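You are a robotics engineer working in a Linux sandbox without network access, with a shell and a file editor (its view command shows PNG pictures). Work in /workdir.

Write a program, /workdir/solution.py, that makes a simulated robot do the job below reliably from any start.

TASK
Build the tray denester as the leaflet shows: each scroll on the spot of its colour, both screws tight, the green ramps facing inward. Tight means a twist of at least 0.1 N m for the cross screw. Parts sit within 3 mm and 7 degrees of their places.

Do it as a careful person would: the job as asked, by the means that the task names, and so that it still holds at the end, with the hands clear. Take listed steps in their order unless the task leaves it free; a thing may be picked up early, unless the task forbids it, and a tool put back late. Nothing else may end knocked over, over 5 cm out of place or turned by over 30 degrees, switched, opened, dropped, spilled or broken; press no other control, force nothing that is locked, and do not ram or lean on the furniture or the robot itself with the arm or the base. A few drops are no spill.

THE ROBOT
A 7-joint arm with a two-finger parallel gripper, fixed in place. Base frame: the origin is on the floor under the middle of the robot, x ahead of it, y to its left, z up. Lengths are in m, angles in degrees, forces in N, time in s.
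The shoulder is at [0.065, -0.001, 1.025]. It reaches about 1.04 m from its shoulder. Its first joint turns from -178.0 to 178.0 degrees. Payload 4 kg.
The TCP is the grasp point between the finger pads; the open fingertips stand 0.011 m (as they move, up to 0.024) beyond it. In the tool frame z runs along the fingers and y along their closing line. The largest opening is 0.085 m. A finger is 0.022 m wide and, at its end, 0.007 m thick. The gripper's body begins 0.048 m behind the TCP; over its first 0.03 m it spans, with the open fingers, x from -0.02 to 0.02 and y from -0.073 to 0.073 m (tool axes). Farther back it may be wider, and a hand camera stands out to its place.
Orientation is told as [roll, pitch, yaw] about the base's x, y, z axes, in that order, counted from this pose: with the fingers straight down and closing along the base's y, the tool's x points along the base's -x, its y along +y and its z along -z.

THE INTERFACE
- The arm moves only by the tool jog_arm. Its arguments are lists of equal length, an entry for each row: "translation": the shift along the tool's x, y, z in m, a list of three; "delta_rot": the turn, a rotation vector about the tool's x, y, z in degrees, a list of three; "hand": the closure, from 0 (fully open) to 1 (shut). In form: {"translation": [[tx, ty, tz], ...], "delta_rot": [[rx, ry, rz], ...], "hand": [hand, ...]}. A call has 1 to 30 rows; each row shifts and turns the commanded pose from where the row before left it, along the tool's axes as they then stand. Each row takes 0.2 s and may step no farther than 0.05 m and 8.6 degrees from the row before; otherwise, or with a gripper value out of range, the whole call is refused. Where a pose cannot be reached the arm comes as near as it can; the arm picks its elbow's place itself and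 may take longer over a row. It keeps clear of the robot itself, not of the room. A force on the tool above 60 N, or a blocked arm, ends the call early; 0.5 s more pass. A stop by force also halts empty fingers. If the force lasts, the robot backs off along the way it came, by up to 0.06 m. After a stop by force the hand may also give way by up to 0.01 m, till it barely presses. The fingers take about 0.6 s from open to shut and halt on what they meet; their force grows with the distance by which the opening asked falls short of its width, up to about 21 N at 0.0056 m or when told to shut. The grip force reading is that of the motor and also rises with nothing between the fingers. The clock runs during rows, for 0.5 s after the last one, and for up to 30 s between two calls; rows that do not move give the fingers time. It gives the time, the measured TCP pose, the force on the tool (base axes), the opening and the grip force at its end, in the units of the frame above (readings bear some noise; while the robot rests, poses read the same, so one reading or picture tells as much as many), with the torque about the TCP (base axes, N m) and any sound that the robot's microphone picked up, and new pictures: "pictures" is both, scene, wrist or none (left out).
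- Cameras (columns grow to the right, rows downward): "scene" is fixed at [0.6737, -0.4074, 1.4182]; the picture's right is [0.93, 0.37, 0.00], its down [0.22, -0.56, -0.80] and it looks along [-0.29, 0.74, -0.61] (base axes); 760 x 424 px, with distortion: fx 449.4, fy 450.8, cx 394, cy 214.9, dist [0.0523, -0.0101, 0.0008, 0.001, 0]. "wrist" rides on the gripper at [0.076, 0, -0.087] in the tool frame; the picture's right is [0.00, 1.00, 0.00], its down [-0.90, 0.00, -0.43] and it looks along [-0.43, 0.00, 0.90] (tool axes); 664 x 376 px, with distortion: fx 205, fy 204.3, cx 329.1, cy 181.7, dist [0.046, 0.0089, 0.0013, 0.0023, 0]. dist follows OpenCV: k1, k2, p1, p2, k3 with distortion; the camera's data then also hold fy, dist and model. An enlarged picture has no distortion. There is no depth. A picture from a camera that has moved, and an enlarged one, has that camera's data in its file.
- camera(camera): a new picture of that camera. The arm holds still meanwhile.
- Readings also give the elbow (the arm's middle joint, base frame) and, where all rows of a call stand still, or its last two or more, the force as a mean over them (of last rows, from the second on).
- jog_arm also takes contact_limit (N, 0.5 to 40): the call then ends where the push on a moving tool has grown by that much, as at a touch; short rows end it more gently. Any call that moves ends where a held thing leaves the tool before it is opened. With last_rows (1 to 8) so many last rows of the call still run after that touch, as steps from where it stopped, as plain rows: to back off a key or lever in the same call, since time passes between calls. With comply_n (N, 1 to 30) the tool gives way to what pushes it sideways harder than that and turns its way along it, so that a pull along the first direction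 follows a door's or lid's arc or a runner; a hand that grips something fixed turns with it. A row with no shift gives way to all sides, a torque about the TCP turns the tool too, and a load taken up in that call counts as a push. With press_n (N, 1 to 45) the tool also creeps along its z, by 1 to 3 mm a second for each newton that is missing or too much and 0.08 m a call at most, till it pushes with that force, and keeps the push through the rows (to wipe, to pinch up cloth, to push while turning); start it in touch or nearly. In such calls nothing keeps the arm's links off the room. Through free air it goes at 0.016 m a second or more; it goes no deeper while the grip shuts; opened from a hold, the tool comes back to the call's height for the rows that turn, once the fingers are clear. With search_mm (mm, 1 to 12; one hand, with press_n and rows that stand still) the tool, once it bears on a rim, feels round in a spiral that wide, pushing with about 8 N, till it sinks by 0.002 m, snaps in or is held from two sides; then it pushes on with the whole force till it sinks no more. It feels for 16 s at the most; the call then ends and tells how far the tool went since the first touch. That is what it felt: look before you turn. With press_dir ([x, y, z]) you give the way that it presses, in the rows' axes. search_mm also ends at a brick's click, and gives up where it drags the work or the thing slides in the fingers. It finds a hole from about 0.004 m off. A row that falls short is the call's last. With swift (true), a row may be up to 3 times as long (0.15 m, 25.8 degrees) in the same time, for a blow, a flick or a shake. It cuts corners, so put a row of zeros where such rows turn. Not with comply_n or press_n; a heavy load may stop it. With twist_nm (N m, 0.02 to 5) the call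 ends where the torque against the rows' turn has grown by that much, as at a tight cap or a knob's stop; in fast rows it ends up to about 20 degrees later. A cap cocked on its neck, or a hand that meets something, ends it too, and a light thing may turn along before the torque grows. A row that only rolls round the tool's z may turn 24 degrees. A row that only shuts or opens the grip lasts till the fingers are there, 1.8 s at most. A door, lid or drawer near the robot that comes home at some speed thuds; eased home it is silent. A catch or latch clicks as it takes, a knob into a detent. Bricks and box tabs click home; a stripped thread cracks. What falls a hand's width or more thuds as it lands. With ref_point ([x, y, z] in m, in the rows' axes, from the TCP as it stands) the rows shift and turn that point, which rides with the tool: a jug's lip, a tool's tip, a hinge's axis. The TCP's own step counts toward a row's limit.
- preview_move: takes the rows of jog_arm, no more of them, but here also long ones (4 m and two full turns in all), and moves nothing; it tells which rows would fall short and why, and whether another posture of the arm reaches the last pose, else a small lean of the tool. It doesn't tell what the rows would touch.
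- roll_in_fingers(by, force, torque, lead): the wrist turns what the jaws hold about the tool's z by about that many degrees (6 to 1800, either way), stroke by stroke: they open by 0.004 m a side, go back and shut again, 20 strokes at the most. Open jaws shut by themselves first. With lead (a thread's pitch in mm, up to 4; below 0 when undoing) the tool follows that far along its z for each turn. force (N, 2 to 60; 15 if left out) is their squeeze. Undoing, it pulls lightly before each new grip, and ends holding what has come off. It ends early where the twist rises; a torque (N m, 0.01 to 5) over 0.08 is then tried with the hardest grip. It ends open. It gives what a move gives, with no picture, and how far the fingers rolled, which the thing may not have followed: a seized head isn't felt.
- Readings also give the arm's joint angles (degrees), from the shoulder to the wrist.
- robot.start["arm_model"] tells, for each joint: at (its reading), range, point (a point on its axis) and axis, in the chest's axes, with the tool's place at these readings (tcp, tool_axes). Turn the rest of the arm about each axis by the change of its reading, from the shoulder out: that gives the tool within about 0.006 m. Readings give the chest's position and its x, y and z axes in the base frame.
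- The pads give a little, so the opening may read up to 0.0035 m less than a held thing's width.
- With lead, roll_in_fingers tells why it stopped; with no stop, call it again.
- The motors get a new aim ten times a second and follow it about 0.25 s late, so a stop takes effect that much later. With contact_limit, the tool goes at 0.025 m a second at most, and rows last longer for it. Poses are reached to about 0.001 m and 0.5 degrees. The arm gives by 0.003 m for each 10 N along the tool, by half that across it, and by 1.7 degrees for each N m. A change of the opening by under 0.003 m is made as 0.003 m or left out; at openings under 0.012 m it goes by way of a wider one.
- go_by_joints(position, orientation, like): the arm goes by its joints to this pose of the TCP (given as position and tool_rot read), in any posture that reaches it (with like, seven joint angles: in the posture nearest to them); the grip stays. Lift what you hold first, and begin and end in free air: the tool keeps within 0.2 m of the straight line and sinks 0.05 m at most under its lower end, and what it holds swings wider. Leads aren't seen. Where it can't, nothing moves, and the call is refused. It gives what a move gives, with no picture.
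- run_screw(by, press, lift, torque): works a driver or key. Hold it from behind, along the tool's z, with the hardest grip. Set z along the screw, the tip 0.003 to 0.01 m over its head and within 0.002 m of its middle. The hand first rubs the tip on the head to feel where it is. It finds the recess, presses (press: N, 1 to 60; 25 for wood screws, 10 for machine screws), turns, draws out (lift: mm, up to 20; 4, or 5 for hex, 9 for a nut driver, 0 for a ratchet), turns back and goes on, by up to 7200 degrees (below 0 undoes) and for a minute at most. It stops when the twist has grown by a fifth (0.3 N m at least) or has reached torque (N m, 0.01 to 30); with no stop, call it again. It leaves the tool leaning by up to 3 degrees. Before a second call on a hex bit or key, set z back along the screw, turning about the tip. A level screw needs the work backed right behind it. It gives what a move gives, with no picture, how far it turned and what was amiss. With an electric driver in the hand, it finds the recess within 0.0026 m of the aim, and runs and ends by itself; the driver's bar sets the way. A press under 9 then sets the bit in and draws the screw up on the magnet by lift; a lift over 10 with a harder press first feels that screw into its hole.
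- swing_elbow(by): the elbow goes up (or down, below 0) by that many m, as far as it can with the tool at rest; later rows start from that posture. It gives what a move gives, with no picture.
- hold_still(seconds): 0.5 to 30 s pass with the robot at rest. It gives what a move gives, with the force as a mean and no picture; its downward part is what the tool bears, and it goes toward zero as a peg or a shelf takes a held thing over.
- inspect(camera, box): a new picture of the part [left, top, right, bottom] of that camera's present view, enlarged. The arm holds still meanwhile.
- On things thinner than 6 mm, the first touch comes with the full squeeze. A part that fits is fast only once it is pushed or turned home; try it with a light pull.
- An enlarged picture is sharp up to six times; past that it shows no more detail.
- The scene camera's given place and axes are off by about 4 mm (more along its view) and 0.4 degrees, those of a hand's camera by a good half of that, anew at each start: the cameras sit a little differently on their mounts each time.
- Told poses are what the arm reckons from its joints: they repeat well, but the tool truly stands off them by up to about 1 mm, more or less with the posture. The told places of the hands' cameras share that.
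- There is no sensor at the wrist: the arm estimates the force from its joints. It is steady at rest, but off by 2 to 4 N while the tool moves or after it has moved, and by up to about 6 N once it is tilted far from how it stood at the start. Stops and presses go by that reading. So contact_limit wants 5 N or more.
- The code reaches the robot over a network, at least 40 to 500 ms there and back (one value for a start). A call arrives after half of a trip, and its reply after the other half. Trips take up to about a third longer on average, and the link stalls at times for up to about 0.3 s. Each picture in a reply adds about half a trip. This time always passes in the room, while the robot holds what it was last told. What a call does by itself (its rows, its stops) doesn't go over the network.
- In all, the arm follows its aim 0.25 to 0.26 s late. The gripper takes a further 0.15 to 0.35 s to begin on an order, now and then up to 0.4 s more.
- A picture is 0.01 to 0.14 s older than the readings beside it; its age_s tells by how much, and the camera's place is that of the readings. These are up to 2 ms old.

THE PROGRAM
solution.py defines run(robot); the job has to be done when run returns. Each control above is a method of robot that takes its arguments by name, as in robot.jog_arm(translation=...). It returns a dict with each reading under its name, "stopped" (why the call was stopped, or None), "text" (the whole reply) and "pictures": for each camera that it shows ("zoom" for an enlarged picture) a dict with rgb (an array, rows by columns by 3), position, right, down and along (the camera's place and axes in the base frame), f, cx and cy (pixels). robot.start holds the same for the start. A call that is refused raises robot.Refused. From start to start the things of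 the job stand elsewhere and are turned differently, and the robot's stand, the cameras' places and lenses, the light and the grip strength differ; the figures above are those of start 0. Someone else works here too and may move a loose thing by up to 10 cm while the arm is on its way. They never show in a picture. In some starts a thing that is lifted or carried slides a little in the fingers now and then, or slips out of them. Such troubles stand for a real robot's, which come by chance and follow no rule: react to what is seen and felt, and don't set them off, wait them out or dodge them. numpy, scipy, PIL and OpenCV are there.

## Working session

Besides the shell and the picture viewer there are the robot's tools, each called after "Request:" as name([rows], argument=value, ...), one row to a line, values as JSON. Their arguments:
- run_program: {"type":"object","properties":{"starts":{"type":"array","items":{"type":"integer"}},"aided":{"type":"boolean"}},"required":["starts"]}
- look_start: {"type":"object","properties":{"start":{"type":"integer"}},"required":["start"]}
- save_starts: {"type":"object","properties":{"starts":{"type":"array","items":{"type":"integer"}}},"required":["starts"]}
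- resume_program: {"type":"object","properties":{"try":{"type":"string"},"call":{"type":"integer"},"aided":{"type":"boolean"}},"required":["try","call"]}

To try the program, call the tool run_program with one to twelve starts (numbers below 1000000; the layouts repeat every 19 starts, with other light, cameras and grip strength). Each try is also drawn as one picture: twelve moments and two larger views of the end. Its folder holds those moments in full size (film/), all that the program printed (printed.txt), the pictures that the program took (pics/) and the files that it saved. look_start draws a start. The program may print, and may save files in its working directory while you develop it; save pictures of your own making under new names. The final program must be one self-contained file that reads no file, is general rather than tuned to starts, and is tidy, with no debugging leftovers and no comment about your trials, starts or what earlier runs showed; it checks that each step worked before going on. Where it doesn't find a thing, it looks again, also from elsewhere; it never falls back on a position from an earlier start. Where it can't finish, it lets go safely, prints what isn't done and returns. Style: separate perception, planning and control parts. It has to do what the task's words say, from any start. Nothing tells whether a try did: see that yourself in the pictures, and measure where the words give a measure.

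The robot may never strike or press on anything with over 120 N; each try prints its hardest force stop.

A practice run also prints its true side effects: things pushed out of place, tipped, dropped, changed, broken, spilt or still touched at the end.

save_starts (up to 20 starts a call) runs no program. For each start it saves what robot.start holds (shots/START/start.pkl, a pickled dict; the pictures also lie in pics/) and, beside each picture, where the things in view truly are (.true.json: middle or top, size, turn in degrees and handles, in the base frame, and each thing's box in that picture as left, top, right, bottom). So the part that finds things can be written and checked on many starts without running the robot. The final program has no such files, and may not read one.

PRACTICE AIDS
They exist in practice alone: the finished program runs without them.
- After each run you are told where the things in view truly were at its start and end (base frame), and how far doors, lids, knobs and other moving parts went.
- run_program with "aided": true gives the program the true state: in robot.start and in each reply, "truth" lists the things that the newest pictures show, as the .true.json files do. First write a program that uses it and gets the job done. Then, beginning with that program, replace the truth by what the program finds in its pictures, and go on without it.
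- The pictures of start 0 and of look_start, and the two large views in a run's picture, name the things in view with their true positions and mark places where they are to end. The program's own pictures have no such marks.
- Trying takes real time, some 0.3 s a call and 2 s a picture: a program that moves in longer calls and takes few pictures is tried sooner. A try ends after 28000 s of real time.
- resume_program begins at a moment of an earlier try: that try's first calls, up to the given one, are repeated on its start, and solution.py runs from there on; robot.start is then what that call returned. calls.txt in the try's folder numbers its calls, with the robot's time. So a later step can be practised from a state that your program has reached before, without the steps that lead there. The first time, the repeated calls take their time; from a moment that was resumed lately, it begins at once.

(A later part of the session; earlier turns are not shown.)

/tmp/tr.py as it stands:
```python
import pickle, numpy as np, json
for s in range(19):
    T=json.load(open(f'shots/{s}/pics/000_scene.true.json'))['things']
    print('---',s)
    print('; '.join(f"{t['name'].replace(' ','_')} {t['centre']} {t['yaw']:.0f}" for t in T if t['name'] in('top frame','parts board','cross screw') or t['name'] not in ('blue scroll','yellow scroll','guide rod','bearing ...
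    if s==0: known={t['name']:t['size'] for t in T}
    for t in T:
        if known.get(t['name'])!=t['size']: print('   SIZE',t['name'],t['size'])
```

```bash
cd /workdir; cat src/e_control.py; cat dev/build.sh; cat dev/wrap.py dev/x_trace.py
```

```text
# ======================================================================================
# Control
# ======================================================================================

class Arm:
    """Moves the arm and the fingers. Rows count from the commanded pose, which `aim` keeps track of."""

    def __init__(self, robot):
        self.robot, self.reading = robot, robot.start
        self.aim = self.pose
        self.closure = 0.0
        self.load = None  # the width of what the fingers should be holding

    @property
    def pose(self):
        axes = Rotation.from_euler("xyz", self.reading["tool_rot"], degrees=True).as_matrix()
        return rigid(axes, 1000 * np.array(self.reading["position"])) @ DOWN

    @property
    def opening(self):
        return 1000 * self.reading["gripper_width"]

    @property
    def roll(self):
        return self.reading["joint angles"][6]

    @property
    def contorted(self):
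        """Whether the wrist has flipped over or the elbow has sunk aside."""
        _, _, elbow, _, swivel, bend, _ = self.reading["joint angles"]
        return bend < 0 or abs(swivel) > 120 or abs(elbow) > 80

    def call(self, name, aim, loaded=False, **arguments):
        """Runs a control that should leave the tool at `aim`; tells why it stopped, if it did.

        Unless the arm gives under a load, what it misses by is put down to the commanded pose.
        """
        try:
            self.reading = getattr(self.robot, name)(**arguments)
        except self.robot.Refused as refusal:
            raise Trouble(f"the robot refused a move: {refusal}") from None
        stopped, off = self.reading["stopped"], untwist(inverse(aim) @ self.pose)
        astray = (abs(off) > (1.5, 1.5, 3, 0.7, 0.7, 0.7)).any()
        self.aim = aim @ twist(off * (1 if stopped else 0 if loaded else 1 if astray else 0.2))
        if self.load and ("left the tool" in (stopped or "") or abs(self.opening - self.load) > min(4, self.load / 4)):
            self.load = None
            raise Trouble("it has slipped from the fingers")
        return stopped

    def picture(self, camera, frame=None):
        if frame is None:
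            return self.robot.camera(camera=camera)["pictures"][camera]
        return self.robot.inspect(camera=camera, box=frame)["pictures"]["zoom"]

    def follow(self, poses, **options):
        """Goes through poses, a row for each; tells why it stopped, if it did."""
        rows = np.array([untwist(inverse(a) @ b) for a, b in zip([self.aim] + poses, poses)])
        for batch in np.array_split(np.arange(len(rows)), -(-len(rows) // 30)):
            stopped = self.call("jog_arm", poses[batch[-1]], translation=(rows[batch, :3] / 1000).tolist(),
                                delta_rot=rows[batch, 3:].tolist(), hand=[self.closure] * len(batch), **options)
            if stopped:
                return stopped
        return None

    def go(self, poses, **options):
        """Goes through poses in free air."""
        stopped = self.follow(poses, **options)
        if stopped:
            raise Trouble(f"a move was cut short: {stopped}")

    def move(self, goal, step=20.0):
        self.go(route(self.aim, goal, step))

    def swing(self, goal):
        """A straight move that turns the way round that the last joint can go."""
        self.go(route(self.aim, goal, 30, self.roll))

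    def settle(self, goal, step=20.0):
        """A straight move that has to end at its goal, and that notes how far the arm sags there."""
        for _ in range(3):
            self.move(goal, step)
            self.aim[2, 3] = self.pose[2, 3]
            if length(self.reading["force"]) > 14:
                raise Trouble("something is in the way")
            if length(self.pose[:2, 3] - goal[:2, 3]) < 1.2 and abs(self.pose[2, 3] - goal[2, 3]) < 3:
                return
        if length(self.pose[:3, 3] - goal[:3, 3]) > 3:
            raise Trouble("the arm doesn't get there")

    def rise(self, height, step=6.0):
        self.move(within_reach(raised(self.aim, height)), step)

    def feel(self, goal, limit):
        """A slow move straight down that ends at a touch; tells how far above its goal the hand stays."""
        stopped = self.follow(route(self.aim, goal, 3.0), loaded=True, contact_limit=limit)
        short = self.pose[2, 3] - goal[2, 3]
        self.aim = raised(goal, short if stopped else 0)
        return short

    def lift_elbow(self):
        if abs(self.reading["joint angles"][2]) > 35:
            self.call("swing_elbow", self.aim, by=0.4)

    def straighten(self):
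        """Takes the empty hand up and in, and there brings the arm back to its usual posture."""
        home, joints = home_posture(self.aim)
        self.rise(max(CLEAR_HEIGHT + 30 - self.aim[2, 3], 0), 20)
        self.move(rigid(self.aim[:3, :3], home[:3, 3]), 30)
        angles = Rotation.from_matrix((home @ DOWN)[:3, :3]).as_euler("xyz", degrees=True)
        self.call("go_by_joints", home, position=(home[:3, 3] / 1000).tolist(), orientation=angles.tolist(), like=joints)

    def open_to(self, width):
        self.closure, self.load = float(np.clip(1 - width / 85, 0, 1)), None
        self.follow([self.aim])

    def close_on(self, width):
        """Shuts the fingers; tells whether they hold something of this width."""
        self.open_to(0)
        if abs(self.opening - width) < 3:
            self.load = self.opening
        return self.load is not None

    def roll_in(self, angle):
        """Turns a held screw in with the fingers, which end open."""
        self.load = None
        self.call("roll_in_fingers", self.aim, by=angle, lead=1)

    def pause(self):
        self.call("hold_still", self.aim, loaded=True, seconds=0.5)

    def twist_felt(self):
        """The twist (N m) with which the work resists a clockwise turn."""
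        readings = []
        for _ in range(4):
            self.pause()
            readings.append(self.reading["wrist_torque"][2])
        return np.mean(readings)


#!/bin/bash
# build.sh [final | extra.py]
cd /workdir
if [ "$1" = final ]; then cat src/*.py > solution.py; else cat src/*.py dev/wrap.py $1 > solution.py; fi
python -m pyflakes solution.py 2>/dev/null; python -c "import ast;ast.parse(open('solution.py').read())"; wc -l solution.py


# ---------------- development wrapper (not part of the final program)
import pickle as _pk, time as _tm, traceback as _tb, sys as _sys
_LOG = []; _N = [0]; _OUT = []
def _note(*a):
    _OUT.append(' '.join(str(x) for x in a))
_print = print
def print(*a):
    _note('>>', *a); _print(*a)
_fit = fit
_NAMES = {id(v): k for k, v in list(globals().items()) if isinstance(v, Shape)}
_NAMES.update({id(k.shape): c.upper() for c, k in SCROLLS.items()})
def fit(view, shape, guess, spread, search=(), frame=None):
    pose, support = _fit(view, shape, guess, spread, search, frame)
    if _sys._getframe(1).f_code.co_name == 'fit_held': return pose, support
    fr = guess if frame is None else frame
    d = untwist(inverse(fr) @ pose @ inverse(guess) @ fr)
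    _note('   fit', _sys._getframe(1).f_code.co_name, _NAMES.get(id(shape)), 'pic', _N[0] - 1, 'sup %.2f' % support, 'd', np.round(d, 1).tolist(), 'at', np.round(pose[:3, 3], 1).tolist())
    _LOG[-1]['fits'].append((_NAMES.get(id(shape)), pose, support, guess, view.camera, view.tool, view.opening))
    return pose, support
_fit_held = fit_held
def fit_held(view, kind, guess, play):
    pose, support = _fit_held(view, kind, guess, play)
    fr = view.tool @ at(z=14)
    d = untwist(inverse(fr) @ pose @ inverse(guess) @ fr)
    _note('   held', _sys._getframe(2).f_code.co_name, kind.name, 'pic', _N[0] - 1, 'sup %.2f' % support, 'd', np.round(d, 1).tolist(), 'at', np.round(pose[:3, 3], 1).tolist())
    _LOG[-1]['fits'].append((_NAMES.get(id(kind.whole)), pose, support, guess, view.camera, view.tool, view.opening))
    return pose, support
class _Robot:
    def __init__(s, r): s.r = r; s.start = r.start; s.Refused = r.Refused; s.k = 0; s.last = r.start
    def __getattr__(s, name):
        def call(**kw):
            if s.last['time'] - s.start['time'] > 3200: raise SystemError('time cap')
            r = getattr(s.r, name)(**kw); s.k += 1
            if name in ('camera', 'inspect'):
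                pic = dict(list(r['pictures'].values())[0])
                pic['jpg'] = cv2.imencode('.jpg', pic.pop('rgb'), [cv2.IMWRITE_JPEG_QUALITY, 95])[1]
                _LOG.append(dict(pic=pic, call=s.k, cam=kw['camera'], fits=[], truth=r.get('truth'), position=s.last['position'], tool_rot=s.last['tool_rot'], width=s.last['gripper_width'])); _N[0] += 1
            else:
                s.last = r
                f = _sys._getframe(2); st = []
                while f and len(st) < 3 and f.f_code.co_name != 'build': st.append(f.f_code.co_name); f = f.f_back
                _note(s.k, 't%.0f' % r['time'], name if name != 'jog_arm' else '', '<'.join(x for x in st if x != 'follow'), np.round(np.array(r['position']) * 1000, 1).tolist(), r['tool_rot'], 'w%.1f' % (r['gripper_width'] * 1000), 'F', r['force'], 'j', [int(x) for x in r['joint angles'][2:]], ('STOP ' + r['stopped'][:110]) if r['stopped'] else '', ('SOUND ' + str(r['sound'])) if r.get('sound') else '', ('rolled %s' % r['fingers rolled']) if 'fingers rolled' in r else '')
                if name == "hold_still": _OUT[-1] = '   Tz %s' % r['wrist_torque'][2]
            return r
        return call
_run = run; _init = Job.__init__; _JOB = []
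def _jinit(self, robot):
    _init(self, robot); _JOB.append(self)
    if 'RESUME' in globals(): RESUME(self)
Job.__init__ = _jinit
def run(robot):
    t = _tm.time()
    try: _run(_Robot(robot))
    except Exception: print(_tb.format_exc())
    finally:
        j = _JOB[-1]
        if j.workplace.base is not None: _note("base", np.round(untwist(j.workplace.base), 3).tolist(), 'mount', np.round(untwist(j.scout.eyes.mount), 3).tolist())
        _pk.dump(_LOG, open('log.pkl', 'wb')); open('log.txt', 'w').write('\n'.join(_OUT) + '\n')
        _print('real %.0f s, robot %.0f s, placed %d, pictures %d' % (_tm.time() - t, j.arm.reading['time'], sum(p.placed for p in j.workplace.parts), _N[0]))
_einit = Eyes.__init__
def _e(self, arm):
    if 'wrist' not in (arm.reading.get('pictures') or {}): arm.reading = dict(arm.reading, pictures={'wrist': arm.robot.r.camera(camera='wrist')['pictures']['wrist']})
    _einit(self, arm)
Eyes.__init__ = _e

# ---- dev: trace of recoveries
_rec = recognise
def recognise(views, kind, point, radius, relief, niches):
    r = _rec(views, kind, point, radius, relief, niches)
    T = [t for e in _LOG[-3:] for t in (e['truth'] or []) if kind.name.split()[-1] in t['name']]
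    def d(p):
        m = carry(p, kind.whole.middle[None])[0]
        return '%s ax%s off%s' % (np.round(m).astype(int).tolist(), np.round(p[:3, 2], 2).tolist(), min([round(length(m - 1000 * np.array(t['centre']))) for t in T] or [-1]))
    _note('   REC', kind.name, 'pic', _N[0] - 3, 'r%.0f' % radius, ' ; '.join('%.2f %s' % (m, d(p)) for m, p in r[:2]))
    _LOG[-1]['rec'] = dict(kind=kind.name, point=point, radius=radius, found=r[:5], views=[(v.camera, v.tool, v.opening) for v in views],
        state=(_JOB[-1].workplace.base, _JOB[-1].workplace.leaflet, [h.pose for h in _JOB[-1].workplace.holders], [(p.rest, p.placed, p.last_near) for p in _JOB[-1].workplace.parts + [_JOB[-1].workplace.driver]]))
    return r
_ret = Planner.retrieval
def _r(self, part, pose):
    g, laid = _ret(self, part, pose)
    _note('   PLAN', part.kind.name, 'none' if g is None else ('home' if laid is None else 'lay') + ' w%.0f/%.0f lean%.0f' % (g.width, g.opening, angle_between(g.tool[:3, 2], -UP)), 'base-rel', np.round(untwist(inverse(self.workplace.base) @ pose)).astype(int).tolist())
    return g, laid
Planner.retrieval = _r
_per = Job.persist
def _p(self, part, step):
    _note('== PART', (self.workplace.parts + [self.workplace.driver]).index(part), part.kind.name, 'call', self.arm.robot.k); _per(self, part, step)
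Job.persist = _p
```

```bash
cd /workdir; python dev/tr.py all 034_start68 | cut -c1-220 | tail -60
```

```text
##### 034_start68
== PART 15 driver call 221
    !!it can't go back to its hold | !!it can't go back to its hold | !!it can't go back to its hold | p92r140 0.75 [498,459,793] z0.52 off4 | p95r62 0.77 [498,460,793] z0.51 off4 | PLAN driver home w32/45 lean27 [4,-34,
```

```bash
cd /workdir; awk '/PART 15/,0' runs/034_start68/log.txt | grep -v Tz | cut -c1-200 | awk 'NR<=22 || /swing_driver|>>|put_back|held|look_at|PLAN/' | head -90
```

```text
== PART 15 driver call 221
222 t631  open_to<find [481.2, 353.6, 896.0] [0.2, 0.2, 24.6] w45.2 F [-0.2, -1.7, 0.6] j [45, 78, -33, 70, -170]   
223 t638  go<travel [729.8, 142.9, 975.1] [0.1, 10.1, -168.0] w45.2 F [2.4, -0.5, 2.8] j [7, 45, -6, 76, 2]   
   fit sight DRIVER pic 76 sup 0.82 d [2.1, 1.8, -0.0, -0.0, -0.0, -4.0] at [688.0, 270.8, 746.5]
   fit sight DRIVER pic 76 sup 0.23 d [13.9, -3.4, -0.0, -0.0, 0.0, -6.2] at [909.4, 28.8, 746.5]
225 t640  open_to<pick [729.7, 142.9, 975.1] [0.1, 10.2, -168.1] w45.2 F [2.4, -0.5, 2.8] j [7, 45, -6, 76, 2]   
226 t644  go<travel [792.2, 163.1, 840.3] [6.7, 23.8, 136.3] w45.2 F [2.6, -0.3, 1.1] j [24, 16, 0, 84, -64]   
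   fit look_at DRIVER pic 77 sup 0.69 d [-0.3, 0.5, -0.2, -0.0, 0.0, -0.1] at [688.0, 270.4, 746.2]
228 t646  go<move [791.7, 163.1, 806.3] [6.7, 23.8, 136.4] w45.2 F [1.4, -1.1, 1.7] j [24, 20, 0, 79, -66]   
229 t649  feel<grasp [792.0, 162.8, 771.2] [6.6, 23.8, 135.8] w45.2 F [2.1, -0.4, 1.0] j [24, 22, 0, 76, -67]   
230 t651  open_to<close_on [791.6, 162.8, 771.0] [6.6, 23.8, 135.8] w34.0 F [2.4, -1.2, 1.2] j [24, 22, 0, 76, -67]   
231 t652  go<move [792.1, 163.0, 779.2] [6.6, 23.9, 135.8] w34.0 F [1.4, -1.9, 0.1] j [24, 22, 0, 77, -67]   
   held bring driver pic 78 sup 0.63 d [-0.4, 0.8, 0.0, -0.0, 0.0, 0.5] at [688.5, 271.1, 754.0]
233 t666  go<bring [627.8, 315.7, 841.0] [-29.2, 1.3, -127.4] w34.0 F [-0.5, -0.3, 1.0] j [-10, 20, -15, 100, 32]   
   held bring driver pic 79 sup 0.68 d [-0.2, 0.6, -0.5, -0.0, -0.0, 0.3] at [552.5, 187.5, 871.6]
235 t669  go<bring [605.2, 340.5, 853.2] [-35.6, 10.2, -117.0] w34.0 F [-1.4, -0.9, 0.1] j [-15, 20, -17, 102, 43]   
   held bring driver pic 80 sup 0.66 d [-0.3, 0.5, -0.5, -0.0, -0.0, 0.3] at [556.4, 196.8, 858.3]
237 t677  go<bring [545.5, 414.5, 903.1] [-35.3, 54.8, -85.1] w34.0 F [0.5, 0.7, 0.0] j [-28, 24, -28, 102, 87]   
   held bring driver pic 81 sup 0.65 d [-0.3, 0.5, -0.4, -0.0, -0.0, 0.2] at [576.6, 306.3, 801.3]
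239 t682  go<bring [506.2, 420.4, 957.0] [-1.0, 73.7, -46.0] w34.0 F [-1.2, -0.5, 1.3] j [-37, 40, -32, 97, 110]   
240 t684 swing_elbow lift_elbow<bring<swing_driver [506.4, 419.9, 957.3] [-0.2, 73.4, -45.1] w34.0 F [-0.3, 0.0, -0.2] j [-3, 40, -60, 106, 119]   
241 t686  go<swing [506.6, 419.9, 957.2] [-0.3, 73.4, -45.2] w34.0 F [-0.3, 0.0, -0.2] j [-3, 40, -60, 106, 119]   
244 t697  swing_driver<use_driver [563.7, 363.4, 943.2] [0.2, -0.3, -44.8] w31.6 F [0.8, -1.0, -1.7] j [26, 53, -19, 81, 109]   
   fit look_at_tip BIT pic 82 sup 0.85 d [2.4, 0.9, -0.0, 0.0, -0.0, 0.0] at [586.6, 430.3, 829.3]
   fit look_at_tip BIT pic 83 sup 0.92 d [1.8, 0.0, 0.0, 0.0, -0.0, -0.0] at [586.1, 430.1, 814.9]
   fit look_at_tip BIT pic 84 sup 0.86 d [0.3, -0.1, 0.0, 0.0, -0.0, -0.0] at [584.2, 431.8, 829.5]
   fit look_at_tip BIT pic 85 sup 0.94 d [-0.7, 0.0, 0.0, 0.0, -0.0, -0.0] at [583.4, 433.6, 814.9]
   fit look_at_tip BIT pic 86 sup 0.93 d [-2.3, 0.0, -0.0, 0.0, -0.0, 0.0] at [492.9, 342.8, 828.4]
   fit look_at_tip BIT pic 87 sup 0.93 d [1.4, -0.0, -0.0, 0.0, -0.0, -0.0] at [496.5, 340.9, 814.9]
   fit look_at_tip BIT pic 88 sup 0.91 d [-1.6, -0.0, -0.0, 0.0, -0.0, 0.0] at [492.5, 342.6, 830.0]
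   fit look_at_tip BIT pic 89 sup 0.92 d [1.3, -0.0, -0.0, 0.0, -0.0, -0.0] at [494.0, 340.9, 814.9]
425 t1088  swing_driver<use_driver [426.7, 498.8, 918.8] [-0.1, 73.4, -45.0] w32.0 F [-1.6, 0.1, 1.4] j [-16, 57, -52, 87, 124]   
>> The driver: it can't go back to its holder as it is held.
>> The driver: it can't go back to its holder as it is held.
>> The driver: it can't go back to its holder as it is held.
   PLAN driver home w32/45 lean27 base-rel [4, -34, -29, -21, -57, -36]
   held bring driver pic 98 sup 0.50 d [1.1, -0.5, -0.8, -0.0, -0.0, -0.4] at [505.7, 373.5, 748.9]
   held bring driver pic 99 sup 0.58 d [1.2, 0.0, -0.6, -0.0, -0.0, -0.3] at [550.3, 339.5, 797.6]
   fit look_at GUIDE pic 109 sup 0.85 d [1.4, -0.3, -0.1, 0.0, -0.1, 0.0] at [726.7, 109.8, 761.8]
   held bring end guide pic 110 sup 0.80 d [0.3, 0.0, 0.2, 0.0, 0.0, -0.1] at [726.9, 109.9, 782.1]
   held bring end guide pic 111 sup 0.81 d [0.2, -0.1, 0.4, 0.0, 0.0, -0.0] at [665.2, 135.5, 774.0]
   held bring end guide pic 112 sup 0.81 d [0.2, 0.1, 0.2, 0.0, 0.0, -0.3] at [357.9, 427.2, 761.4]
   held bring end guide pic 113 sup 0.76 d [0.2, 0.0, 0.3, 0.0, 0.0, -0.2] at [448.0, 471.9, 793.3]
   held lower_into end guide pic 114 sup 0.75 d [0.2, 0.0, 0.3, 0.0, 0.0, -0.1] at [469.7, 455.6, 792.2]
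   fit look_at GUIDE pic 115 sup 0.86 d [0.1, -0.3, -0.4, -0.0, 0.2, -0.1] at [470.2, 456.1, 771.5]
   fit look_at GUIDE pic 117 sup 0.87 d [1.3, -0.9, -0.0, -0.1, -0.3, -0.1] at [772.7, 57.1, 761.9]
   held bring end guide pic 118 sup 0.85 d [2.1, 0.1, 22.1, 0.0, 1.1, -0.5] at [772.2, 57.6, 760.4]
   held bring end guide pic 119 sup 0.78 d [0.0, 0.1, -0.1, 0.0, -0.0, -0.3] at [657.8, 129.2, 776.0]
   held bring end guide pic 120 sup 0.79 d [0.0, 0.1, -0.2, -0.0, -0.0, -0.1] at [587.8, 315.7, 793.2]
   held lower_into end guide pic 121 sup 0.82 d [0.1, 0.1, -0.3, 0.0, -0.0, -0.2] at [582.8, 342.7, 792.0]
   fit look_at GUIDE pic 122 sup 0.83 d [0.6, 0.2, -0.5, 0.0, -0.3, 0.2] at [583.8, 342.5, 771.4]
   fit look_at ROD pic 124 sup 0.93 d [1.3, -1.1, 0.1, -0.1, -0.0, -0.0] at [309.6, 478.3, 743.0]
   held bring guide rod pic 125 sup 0.84 d [-0.3, -0.2, -0.0, 0.0, 0.0, 0.0] at [309.0, 477.8, 768.2]
   held bring guide rod pic 126 sup 0.85 d [-0.2, -0.2, -0.1, 0.0, 0.0, 0.0] at [516.0, 261.8, 777.7]
   held bring guide rod pic 127 sup 0.77 d [-0.3, -0.2, -0.1, 0.0, 0.0, 0.0] at [646.6, 370.8, 801.8]
   held lower_into guide rod pic 128 sup 0.81 d [-0.0, -0.2, -0.3, 0.0, 0.0, 0.0] at [620.9, 381.0, 801.8]
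   fit look_at ROD pic 129 sup 0.81 d [0.2, -1.6, 1.0, -0.6, -0.0, -0.0] at [620.4, 379.8, 770.9]
   fit look_at ROD pic 131 sup 0.91 d [1.1, -0.6, 0.1, -0.1, -0.0, -0.0] at [269.3, 530.8, 743.0]
   held bring guide rod pic 132 sup 0.79 d [-0.8, -0.3, -0.1, -0.0, 0.0, 0.0] at [268.2, 530.4, 767.8]
   held bring guide rod pic 133 sup 0.78 d [-0.6, -0.3, -0.3, 0.0, 0.0, -0.0] at [464.2, 543.2, 752.6]
   held bring guide rod pic 134 sup 0.70 d [-0.6, -0.2, -0.3, 0.0, 0.0, -0.0] at [504.8, 520.7, 802.1]
   held lower_into guide rod pic 135 sup 0.74 d [-0.6, -0.3, -0.3, 0.0, 0.0, -0.0] at [507.3, 493.2, 802.3]
   fit look_at ROD pic 136 sup 0.84 d [0.2, -0.3, 1.1, -0.2, -0.0, -0.0] at [508.1, 493.7, 771.0]
   fit look_at ROD pic 138 sup 0.94 d [0.6, -0.7, 0.2, -0.0, 0.0, -0.0] at [228.3, 583.1, 743.1]
   held bring guide rod pic 139 sup 0.78 d [-0.3, 0.2, -0.1, -0.0, 0.0, 0.0] at [228.3, 582.7, 768.1]
   held bring guide rod pic 140 sup 0.82 d [-0.2, 0.2, -0.2, -0.0, 0.0, 0.0] at [506.5, 264.4, 776.5]
   held bring guide rod pic 141 sup 0.82 d [-0.3, 0.2, -0.1, -0.0, 0.0, 0.0] at [537.0, 279.0, 801.4]
   held lower_into guide rod pic 142 sup 0.80 d [-0.3, 0.2, -0.1, -0.0, 0.0, 0.0] at [544.5, 304.3, 801.8]
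   fit look_at ROD pic 143 sup 0.88 d [0.1, -1.7, 0.6, -0.5, 0.0, -0.0] at [544.0, 303.3, 770.5]
   fit look_at ROD pic 145 sup 0.93 d [0.7, -0.6, 0.2, 0.1, 0.0, -0.0] at [187.8, 635.1, 743.1]
   held bring guide rod pic 146 sup 0.79 d [-0.1, -0.1, 0.1, -0.0, 0.0, -0.0] at [187.7, 634.2, 767.9]
   held bring guide rod pic 147 sup 0.73 d [0.1, -0.1, 0.1, -0.0, 0.0, -0.0] at [383.7, 433.1, 777.6]
   held bring guide rod pic 148 sup 0.78 d [0.2, -0.1, -0.0, -0.0, -0.0, -0.0] at [406.9, 407.6, 802.3]
   held lower_into guide rod pic 149 sup 0.75 d [0.4, -0.1, -0.2, -0.0, 0.0, -0.0] at [431.6, 417.4, 801.6]
   fit look_at ROD pic 150 sup 0.85 d [0.2, -1.3, 1.3, -0.5, 0.0, -0.0] at [431.1, 416.6, 771.2]
   fit look_at FRAME pic 152 sup 0.53 d [-1.5, -1.3, -0.6, -0.1, -0.1, -0.0] at [485.3, 715.3, 751.3]
   held bring top frame pic 153 sup 0.65 d [-1.5, -0.2, -1.5, -0.0, -0.0, 0.0] at [484.1, 712.3, 759.7]
   held bring top frame pic 154 sup 0.70 d [-3.1, -0.4, 4.7, 0.6, 1.9, 0.0] at [408.1, 541.8, 917.1]
   held bring top frame pic 155 sup 0.45 d [-0.1, -0.2, -0.5, -0.0, -0.0, -0.1] at [507.9, 419.2, 924.2]
   held lower_into top frame pic 156 sup 0.50 d [-0.1, -0.1, -0.8, -0.0, -0.0, -0.1] at [527.1, 399.8, 918.6]
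   fit look_at FRAME pic 157 sup 0.59 d [0.2, -0.2, 0.2, 0.0, -0.0, 0.0] at [526.6, 399.6, 894.1]
```

```bash
cd /workdir; cat src/b_kit.py
```

```text
# ======================================================================================
# The kit and the hand: shapes, places and grips
# ======================================================================================

CORNERS = list(product((-1, 1), (-1, 1)))
DOWN = turn(y=180)
BENCH_HEIGHT = 740.0
FINGERTIP = 24.0

# The base's frame lies in the middle of its plate's top, x along the bench, y away from the robot.
PLATE_HEIGHT = 30.0
POST = np.array([0.0, -64.0, 35.0])
BAR_TOP = 45.0
SLOT_WALL = 67.5
BASE = Shape(marks=[circle(40 * i, 67.3 * j, 0.1, 19.4, 3) for i, j in CORNERS]
             + [circle(80.2 * i, 54.1 * j, 24.6, 10.8) for i, j in CORNERS]
             + [rectangle(40 * i, 64 * j, 11.5, 4.75, 4.75, 3) for i, j in CORNERS]
             + [circle(0, 64 * j, POST[2], 7.5) for j in (-1, 1)]
             + [rectangle(80 * i, 0, 15, 5.5, 14.3, 3) for i in (-1, 1)]
             + [rectangle(0, 0, 0, 67.3, 47, 6)],
             bulk=[solid for i in (-1, 1) for solid in (
                 box(107.5, 22.5, -30, 0, 5, y=69.5 * i), box(20, 47, -30, 0, 5, x=87.5 * i),
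                 box(12, 21.5, 0, 15, 4, x=80 * i), peg(0, 64 * i, 7.5, 0, POST[2]))]
             + [solid for i, j in CORNERS for solid in (
                 peg(80 * i, 54 * j, 11, 0, 24.6), box(4.8, 4.8, 0, 11.5, 5, 40 * i, 64 * j),
                 box(11, 11, -30, -24, 6, 118 * i, 72 * j))],
             hollow=box(110, 95, -33, -5))
BASE_PATTERN = [("blue" if i == j else "yellow", PLATE_HEIGHT, [(40 * i, 67 * j, 16, 16, 1)]) for i, j in CORNERS]

# Every other frame lies in the middle of the thing's underside; the driver's lies at its tip
# and the leaflet's in the middle of its foot.
LEAFLET_SLOPE = np.array([0.0, 145.0, 260.0])  # from the middle of its foot to the middle of its top
LEAFLET = Shape(bulk=[box(222, 9, 0, 32.5 * step, 15, y=18 * step - 17) for step in range(1, 9)])
LEAFLET_FACE = np.array([(x, -12, 0) + share * LEAFLET_SLOPE for x in span(220, 20) for share in np.linspace(0, 1, 12)])
BOARD = Shape([box(130, 70, 0, 20, 6)])
FITTED_BOARD = Shape(BOARD.solids, bulk=[box(3.5, 20, 20, 27, 5, x, -34) for x in (-89, -49, 49, 89)]
                     + [peg(x, 35, 5, 20, 34) for x in (-100, -45)] + [box(10, 19, 20, 34, 5, x, 35) for x in (25, 95)])
BOARD_PATTERN = [("tan", 20, [(0, 0, 130, 70, 1), (-145, 0, 10, 70, -0.25), (145, 0, 10, 70, -0.25),
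                              (0, -85, 130, 10, -0.25), (0, 85, 130, 10, -0.25)])]
BAR = Shape([box(53.2, 11.1, 0, 9.9)], holes=[(-40, 0, 9, 4.5), (0, 0, 9, 3.25), (40, 0, 9, 4.5)],
            hollow=box(56, 24, -35, 2))
SCREW = Shape([Lathe([(5.35, 16), (5.35, 18.5), (4.3, 19.8)], [1, 2], 0.8)])
WHOLE_SCREW = Shape([Lathe(SCREW.solids[0].profile, [0, 1, 2], 0.8), Lathe([(2.5, 0), (3, 0.5), (3, 16)], [1], 0.8)])
GUIDE = Shape([Block([(x, y, z) for y in (-19.9, 19.9)
                      for x, z in ((11.9, 14.3), (11.9, 65.8), (3, 65.8), (-11.9, 33.3), (-11.9, 14.3))], 2)])
WHOLE_GUIDE = Shape(GUIDE.solids + [box(5, 13.8, 0, 14.3, 2)])
ROD = Shape([Lathe([(6, 0), (6, 124)], [0, 1], 2.5),
             Lathe([(4, 124), (4, 138.1), (1.55, 140.6)], [1, 2], 1.0)])
WHOLE_ROD = Shape([Lathe([(6, 0), (6, 124)], [0], 5), Lathe([(4, 124), (4, 138.1), (1.55, 140.6)], [1, 2], 0.8)],
                  [circle(0, 0, 124, 6, 0.8)])
FRAME = Shape(marks=[rectangle(0, 0, 9.5, 94, 66), rectangle(0, 0, 9.5, 71.2, 41.5)],
              holes=[(80 * i, 54 * j, 8, 4.3) for i, j in CORNERS],
              bulk=[solid for i in (-1, 1) for solid in (
                  box(94, 12.2, 0, 9.5, 5, y=53.8 * i), box(11.4, 41.5, 0, 9.5, 5, x=82.6 * i))])
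FRAME_REST = Shape(bulk=[box(6, 72, 0, 12, 5, x=45 * i) for i in (-1, 1)] + [box(39, 8, 0, 8, 5)])
FRAME_PATTERN = [("red", 21, [(0, -54, 94, 11, 0.25), (0, 54, 94, 11, 0.25), (-82, 0, 11, 42, 0.25),
                              (82, 0, 11, 42, 0.25), (0, 0, 60, 30, -1)])]
DRIVER = Shape([Lathe([(0.5, 0), (3, 4.5), (3, 102.4)], [1], 1.5),
                Lathe([(5, 102.4), (10.5, 103), (12.9, 107), (13, 112), (11.9, 120), (12.3, 127), (15.2, 143),
                       (15.7, 152), (15.9, 194), (15, 199), (10, 202.7)], [-1], 2.5)],
               [circle(0, 0, 15.3, 3, 1), circle(0, 0, 126.8, 12.3), circle(0, 0, 187.7, 15.9)])
BIT = Shape([Lathe([(3, 4.5), (3, 40)], [], 0.8)],
            [circle(0, 0, 16.5, 3, 0.4)] + [segment((0, 3 * j, 4.4), (0, j, 3), 0.4) for j in (-1, 1)])
DRIVER_PATTERN = [("blue", 18, [(43, 0, 10, 9, 1)]), ("dark", 18, [(0, 0, 26, 11, 1), (0, 30, 26, 6, -0.3), (0, -30, 26, 6, -0.3)]),
                  ("blue", 18, [(-38, 0, 6, 10, 1)])]
DRIVER_GRIP = 156.0
DRIVER_WIDTH = 31.7
DRIVER_LYING = at(DRIVER_GRIP, 0, 6.6) @ turn(y=-86.5)


def scroll_shape(way):
    return Shape([Lathe([(15.5, 0), (15.5, 32.5), (14.1, 34)], [0, 1]),
                  Lathe([(4, 34), (4, 46), (2.5, 47.6)], [1, 2], 1.0),
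                  Coil(17.2, 1.25, 3.4, 8.85, 3, way, 17.6)])


def scroll_likeness(way):
    """A scroll as it shows from all sides."""
    return Shape([Lathe([(15.5, 0), (15.5, 32.5), (14.1, 34)], [0, 1], 1.2),
                  Lathe([(4, 34), (4, 46), (2.5, 47.6)], [1], 1.0, (-1, 0, 1)),
                  Coil(16.1, 2.2, 3.4, 8.85, 3, way)], [rectangle(0, 0, 0, 5, 5, 0.8)])


def rod_likeness(lines):
    return Shape([Lathe([(6, 0), (6, 124)], [], 1 + 0.6 * len(lines), lines),
                  Lathe([(4, 124), (4, 138.1), (1.55, 140.6)], [1], 0.5 * len(lines), lines)],
                 [circle(0, 0, z, 6, 0.9) for z in (0, 124)])


def finger_extent(z, opening):
    """How far a finger reaches along the tool's x and y at a level of the tool's z."""
    knuckle, half = 61 + opening / 7, opening / 2
    return (np.interp(z, [-48, -15, -14], [20, 18, 11]),
            np.interp(z, [-48, -15, 14, 23], [knuckle, half + 27, half + 13, half + 7]))


def finger_gap(points, opening):
    """How far points in the tool's frame are from the fingers and the gripper; inside is below 0."""
    x, y, z = abs(points[..., 0]), abs(points[..., 1]), points[..., 2]
    wide, outer = finger_extent(z, opening)
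    return np.max([x - wide, y - outer, np.where(z > -48, opening / 2, -99) - y, z - 23, -78 - z], axis=0)


def hand_gap(points, opening):
    """The same for the whole hand, with its body and its camera."""
    x, y, z = np.moveaxis(points, -1, 0)
    body = np.maximum(np.hypot(x, y) - 46, z + 70)
    camera = np.max([abs(x - 15) - 80, abs(y) - 32, z + 72], axis=0)
    return np.min([finger_gap(points, opening), body, camera], axis=0)


@cache
def hand_points(opening):
    """Points all over the hand, in the tool's frame."""
    points = list(product(np.linspace(-65, 95, 21), np.linspace(-32, 32, 9), [-72]))
    points += [point for z in range(-70, -360, -12) for point in circle(0, 0, z, 48, 12)[:, :3]]
    for z in (23.5, 19, 14, 7, 0, -7, -15, -25, -36, -48, -60):
        wide, outer = finger_extent(z, opening)
        across = np.linspace(opening / 2, outer, 3 + int(24 - z) // 12)
        points += product(np.linspace(-wide, wide, 7), np.r_[across, -across], [z])
    return np.array(points)


def grips(point, pad, spins, pitches=(0,), cost=0.0):
    """Poses of the hand, with their costs, that have `point` between the pads, `pad` beyond the TCP."""
    return [(at(*point, spin) @ DOWN @ turn(y=pitch) @ at(z=-pad - 0.1 * abs(pitch)), cost + 0.5 * abs(pitch))
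            for spin, pitch in product(spins, pitches)]


def pinches(heights, best, width, spins=(0,), x=0.0):
    """Frames with y along a closing line through a part, each with the part's width there and a cost."""
    return [(at(x, 0, z, spin), width, 0.3 * abs(z - best)) for z, spin in product(heights, spins)]


@dataclass(eq=False)
class Astray:
    """How a sort of part is found and taken when it has left its holder."""
    likenesses: list        # its shape for the search: first the one that is found most easily, last the truest
    cell: float             # the step of the search
    extent: tuple           # its half sizes along those axes whose direction shows
    lies: list              # the attitudes in which it can rest
    pinches: list           # where it can be gripped, the best first
    tint: tuple = None      # what shows on it, a colour or "glint", and lines inside it along which that shows
    faint: float = 0.0      # by how much its edges show less than those of other parts
    lays: list = ()         # the attitudes in which it may be laid down to be gripped anew, the best first
    shallower: float = 6.0  # how much higher than in its holder it may be gripped
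    hole: float = 0.0       # the depth of its hole in the holder
    fall: float = 0.0       # how much of that it slides down by itself
    ways: tuple = (0, 180)  # the turns about its z with which it goes back into the holder
    round: bool = False

    @cached_property
    def attitudes(self):
        """Its lies in all directions and tilted, as finely as the search needs."""
        tilts = sorted((tilt for tilt in product(span(33, 3), repeat=2) if length(tilt) < 34), key=length)
        yaws = twist([(0, 0, 0, 0, 0, yaw) for yaw in range(0, 360, 2)])
        spins = (0, 90, 180, 270) if self.round and self.extent[0] else (0,)
        poses = np.concatenate([turn(*tilt) @ yaws @ lie @ at(yaw=spin)
                                for tilt, lie, spin in product(tilts, self.lies, spins)])
        return poses[thinned((poses[:, :3, :3] * self.extent).reshape(-1, 9), 2.2 * self.cell)]

    def righted(self, pose):
        """The same pose, but with its x upward if it is round and doesn't stand upright."""
        return pose @ at(yaw=bearing(pose[2])) if self.round and pose[2, 2] < 0.7 else pose

    def tilt(self, pose):
        """By how much a pose is tilted from the nearest lie."""
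        if self.round:
            return min(abs(angle_between(pose[2, :3], UP) - angle_between(lie[2, :3], UP)) for lie in self.lies)
        return min(angle_between(pose[2, :3], lie[2, :3]) for lie in self.lies)


@dataclass(eq=False)
class Kind:
    """What all parts of one sort share."""
    name: str
    shape: Shape     # as it shows in its holder and in its seat
    whole: Shape
    colour: str      # "" for bare metal or white
    width: float     # between the pads
    depth: float     # how far it goes into its seat
    spins: tuple     # turns about z with which it fits its seat
    play: tuple      # how far it may sit from its place in its holder
    clarity: float   # the share of its edges that has to show there
    grips: list
    astray: Astray


ROUND = tuple(range(0, 360, 45))
ANY_WAY = tuple(span(180, 15)[:-1])
LYING = turn(y=-90)
SCROLLS = {colour: Kind(
    f"{colour} scroll", scroll_shape(way), scroll_shape(way), colour, 35.3, 12, (0,), (3, 3, 0.5, 0.2, 0.2, 0.3), 0.7,
    grips((0, 0, 20), 8, (35, 145), span(10, 10)) + grips((0, 0, 20), 8, (215, 325), span(10, 10), 10),
    Astray([scroll_likeness(way)], 2, (4, 0, 26), [at(), LYING, turn(y=-150)],
           pinches((23, 28, 16), 23, 35.3) + pinches((23,), 23, 35.3, (45, -45, 90, -90)),
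           (colour, [circle(0, 0, z, 13) for z in (3, 17, 31)]), lays=[LYING], shallower=12, ways=ANY_WAY, round=True))
    for colour, way in (("blue", -1), ("yellow", 1))}
BARS = Kind(
    "bearing bar", BAR, BAR, "", 22, 13, (0, 180), (3, 3, 0.5, 0.2, 0.2, 3), 0.7,
    [grip for x in span(8, 8) for grip in grips((x, 0, 5), 14, (0, 180), span(10, 10), 0.5 * abs(x))],
    Astray([BAR], 2, (53, 11, 0), [at(), turn(x=90)], [(at(x, 0, 5), 22, 0.3 * abs(x)) for x in span(48, 16)]))
SCREWS = Kind(
    "cross screw", SCREW, WHOLE_SCREW, "", 10.4, 11, ROUND, (3, 3, 0.3, 0.01, 0.01, 0.01), 0.6,
    grips((0, 0, 18), 21, ROUND),
    Astray([WHOLE_SCREW], 1, (0, 0, 12), [turn(y=-79), DOWN],
           pinches((17.3,), 17.3, 10.4) + [(at(z=10) @ turn(x=90), 19.6, 15), (at(z=7), 6, 25)],
           ("glint", [circle(0, 0, z, radius) for z, radius in ((2, 2), (7, 2), (12, 2), (18, 4))]),
           faint=0.15, lays=[turn(y=-79)], shallower=1, hole=13, fall=8.5, ways=ANY_WAY, round=True))
GUIDE_LIES = [turn(y=90), turn(x=90), turn(x=-90), turn(y=-115)]
GUIDES = Kind(
    "end guide", GUIDE, WHOLE_GUIDE, "green", 40, 13, (0,), (3, 3, 0.5, 0.5, 0.5, 3), 0.7,
    grips((5, 0, 45), 13, (0,), span(24, 6)) + grips((5, 0, 45), 13, (180,), span(24, 6), 3),
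    Astray([WHOLE_GUIDE], 3, (0, 20, 30), [at()] + GUIDE_LIES,
           pinches((38,), 38, 40, x=3) + pinches((28, 20), 28, 23.8, (90,)) + pinches((26, 50), 38, 40, x=4)
           + [(at(0, y, 26, 90), 23.8, 12) for y in (-13, 13)],
           ("green", [rectangle(x, 0, z, half, 17) for x, z, half in ((0, 17, 9), (0, 32, 9), (7.5, 63, 2))]),
           lays=GUIDE_LIES, shallower=12, hole=12, fall=5.5))
RODS = Kind(
    "guide rod", ROD, WHOLE_ROD, "", 11.9, 25, ROUND, (3, 3, 0.5, 1, 1, 0.01), 0.65,
    grips((0, 0, 107), 12, (90, 270), span(24, 6)),
    Astray([rod_likeness((-1, -0.3, 0, 0.3, 1)), rod_likeness((-1, 1))], 2, (0, 0, 70), [at(), LYING],
           pinches((70, 84, 56, 98, 112, 42, 28), 70, 11.9), lays=[LYING], shallower=12, hole=17, fall=7.5, ways=ANY_WAY, round=True))
FRAMES = Kind(
    "top frame", FRAME, FRAME, "red", 23.5, 17, (0, 180), (3, 3, 0.7, 0.2, 0.2, 3), 0.5,
    [grip for side in (-1, 1) for grip in grips((0, 54 * side, 5), 9.5, (0, 180), span(24, 6))
     + grips((82.6 * side, 0, 5), 9.5, (90, 270), span(30, 6), 6)],
    Astray([Shape(FRAME.matter)], 7, (94, 66, 0), [at(), turn(x=60), turn(y=60), turn(42, 42), turn(42, -42)],
           [(at(yaw=yaw) @ at(x, y, 5), 23.5, 0.2 * (abs(x) + y - 54))
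            for yaw, y in ((0, 54), (180, 54), (90, 82.6), (270, 82.6)) for x in span(22, 22)],
           ("red", [rectangle(0, 0, 5, 82.6, 54)])))
DRIVERS = Kind(
    "driver", DRIVER, DRIVER, "", DRIVER_WIDTH, 0, (0,), (3, 3, 0.5, 0.01, 0.2, 3), 0.5, [],
    Astray([DRIVER], 3, (0, 0, 100), [turn(y=-86.5)], pinches((156, 170, 184), 156, DRIVER_WIDTH),
           ways=span(42, 6), round=True))


@dataclass(eq=False)
class Holder:
    """What lies loose on the bench and holds parts. It is found by `shape`, which lies on its spot as `lie`."""
    name: str
    shape: Shape
    pattern: list
    body: Shape
    lie: np.ndarray = field(default_factory=at)
    ways: tuple = (0,)
    pose: np.ndarray = None


@dataclass(eq=False)
class Part:
    """`rest` is its pose on its holder's spot and `seat` its pose on the base."""
    kind: Kind
    holder: Holder
    rest: np.ndarray
    seat: np.ndarray = None
    held: np.ndarray = None       # its pose in the tool's frame, while it is in the hand
    firm: bool = True             # whether that pose is known well
    shown: float = 0.0            # the best support that a picture has given to it
    last_near: np.ndarray = None  # the point near which it lies, once it has left its holder
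    placed: bool = False
    misses: list = field(default_factory=list)  # points at which it seemed to lie but couldn't be had

    @property
    def at_rest(self):
        return self.held is None and self.last_near is None and not self.placed


def parts_list():
    """The parts in the leaflet's order."""
    left = Holder("board with the scrolls and rods", BOARD, BOARD_PATTERN, BOARD)
    right = Holder("board with the bars, screws and guides", BOARD, BOARD_PATTERN, FITTED_BOARD)
    frame = Holder("top frame", FRAME, FRAME_PATTERN, FRAME_REST, at(z=12))
    far_first = ((1, 1), (-1, 1), (1, -1), (-1, -1))
    row = (99, 33, -33, -99)
    return ([Part(SCROLLS["blue" if i == j else "yellow"], left, at(x, -35, 20), at(40 * i, 64 * j))
             for x, (i, j) in zip(row, far_first)]
            + [Part(BARS, right, at(-69 * j, -35, 27), at(0, 64 * j, POST[2])) for j in (1, -1)]
            + [Part(SCREWS, right, at(x, 35, 21), at(0, 64 * j, 34)) for x, j in ((-100, 1), (-45, -1))]
            + [Part(GUIDES, right, at(x, 35, 22), at(yaw=yaw) @ at(80, 0, 2)) for x, yaw in ((25, 180), (95, 0))]
            + [Part(RODS, left, at(x, 35, 3), at(80 * i, 54 * j)) for x, (i, j) in zip(row, far_first)]
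            + [Part(FRAMES, frame, frame.lie, at(z=124))])


def driver_part():
    return Part(DRIVERS, Holder("driver", DRIVER, DRIVER_PATTERN, None, DRIVER_LYING, (0, 180)), DRIVER_LYING)
```

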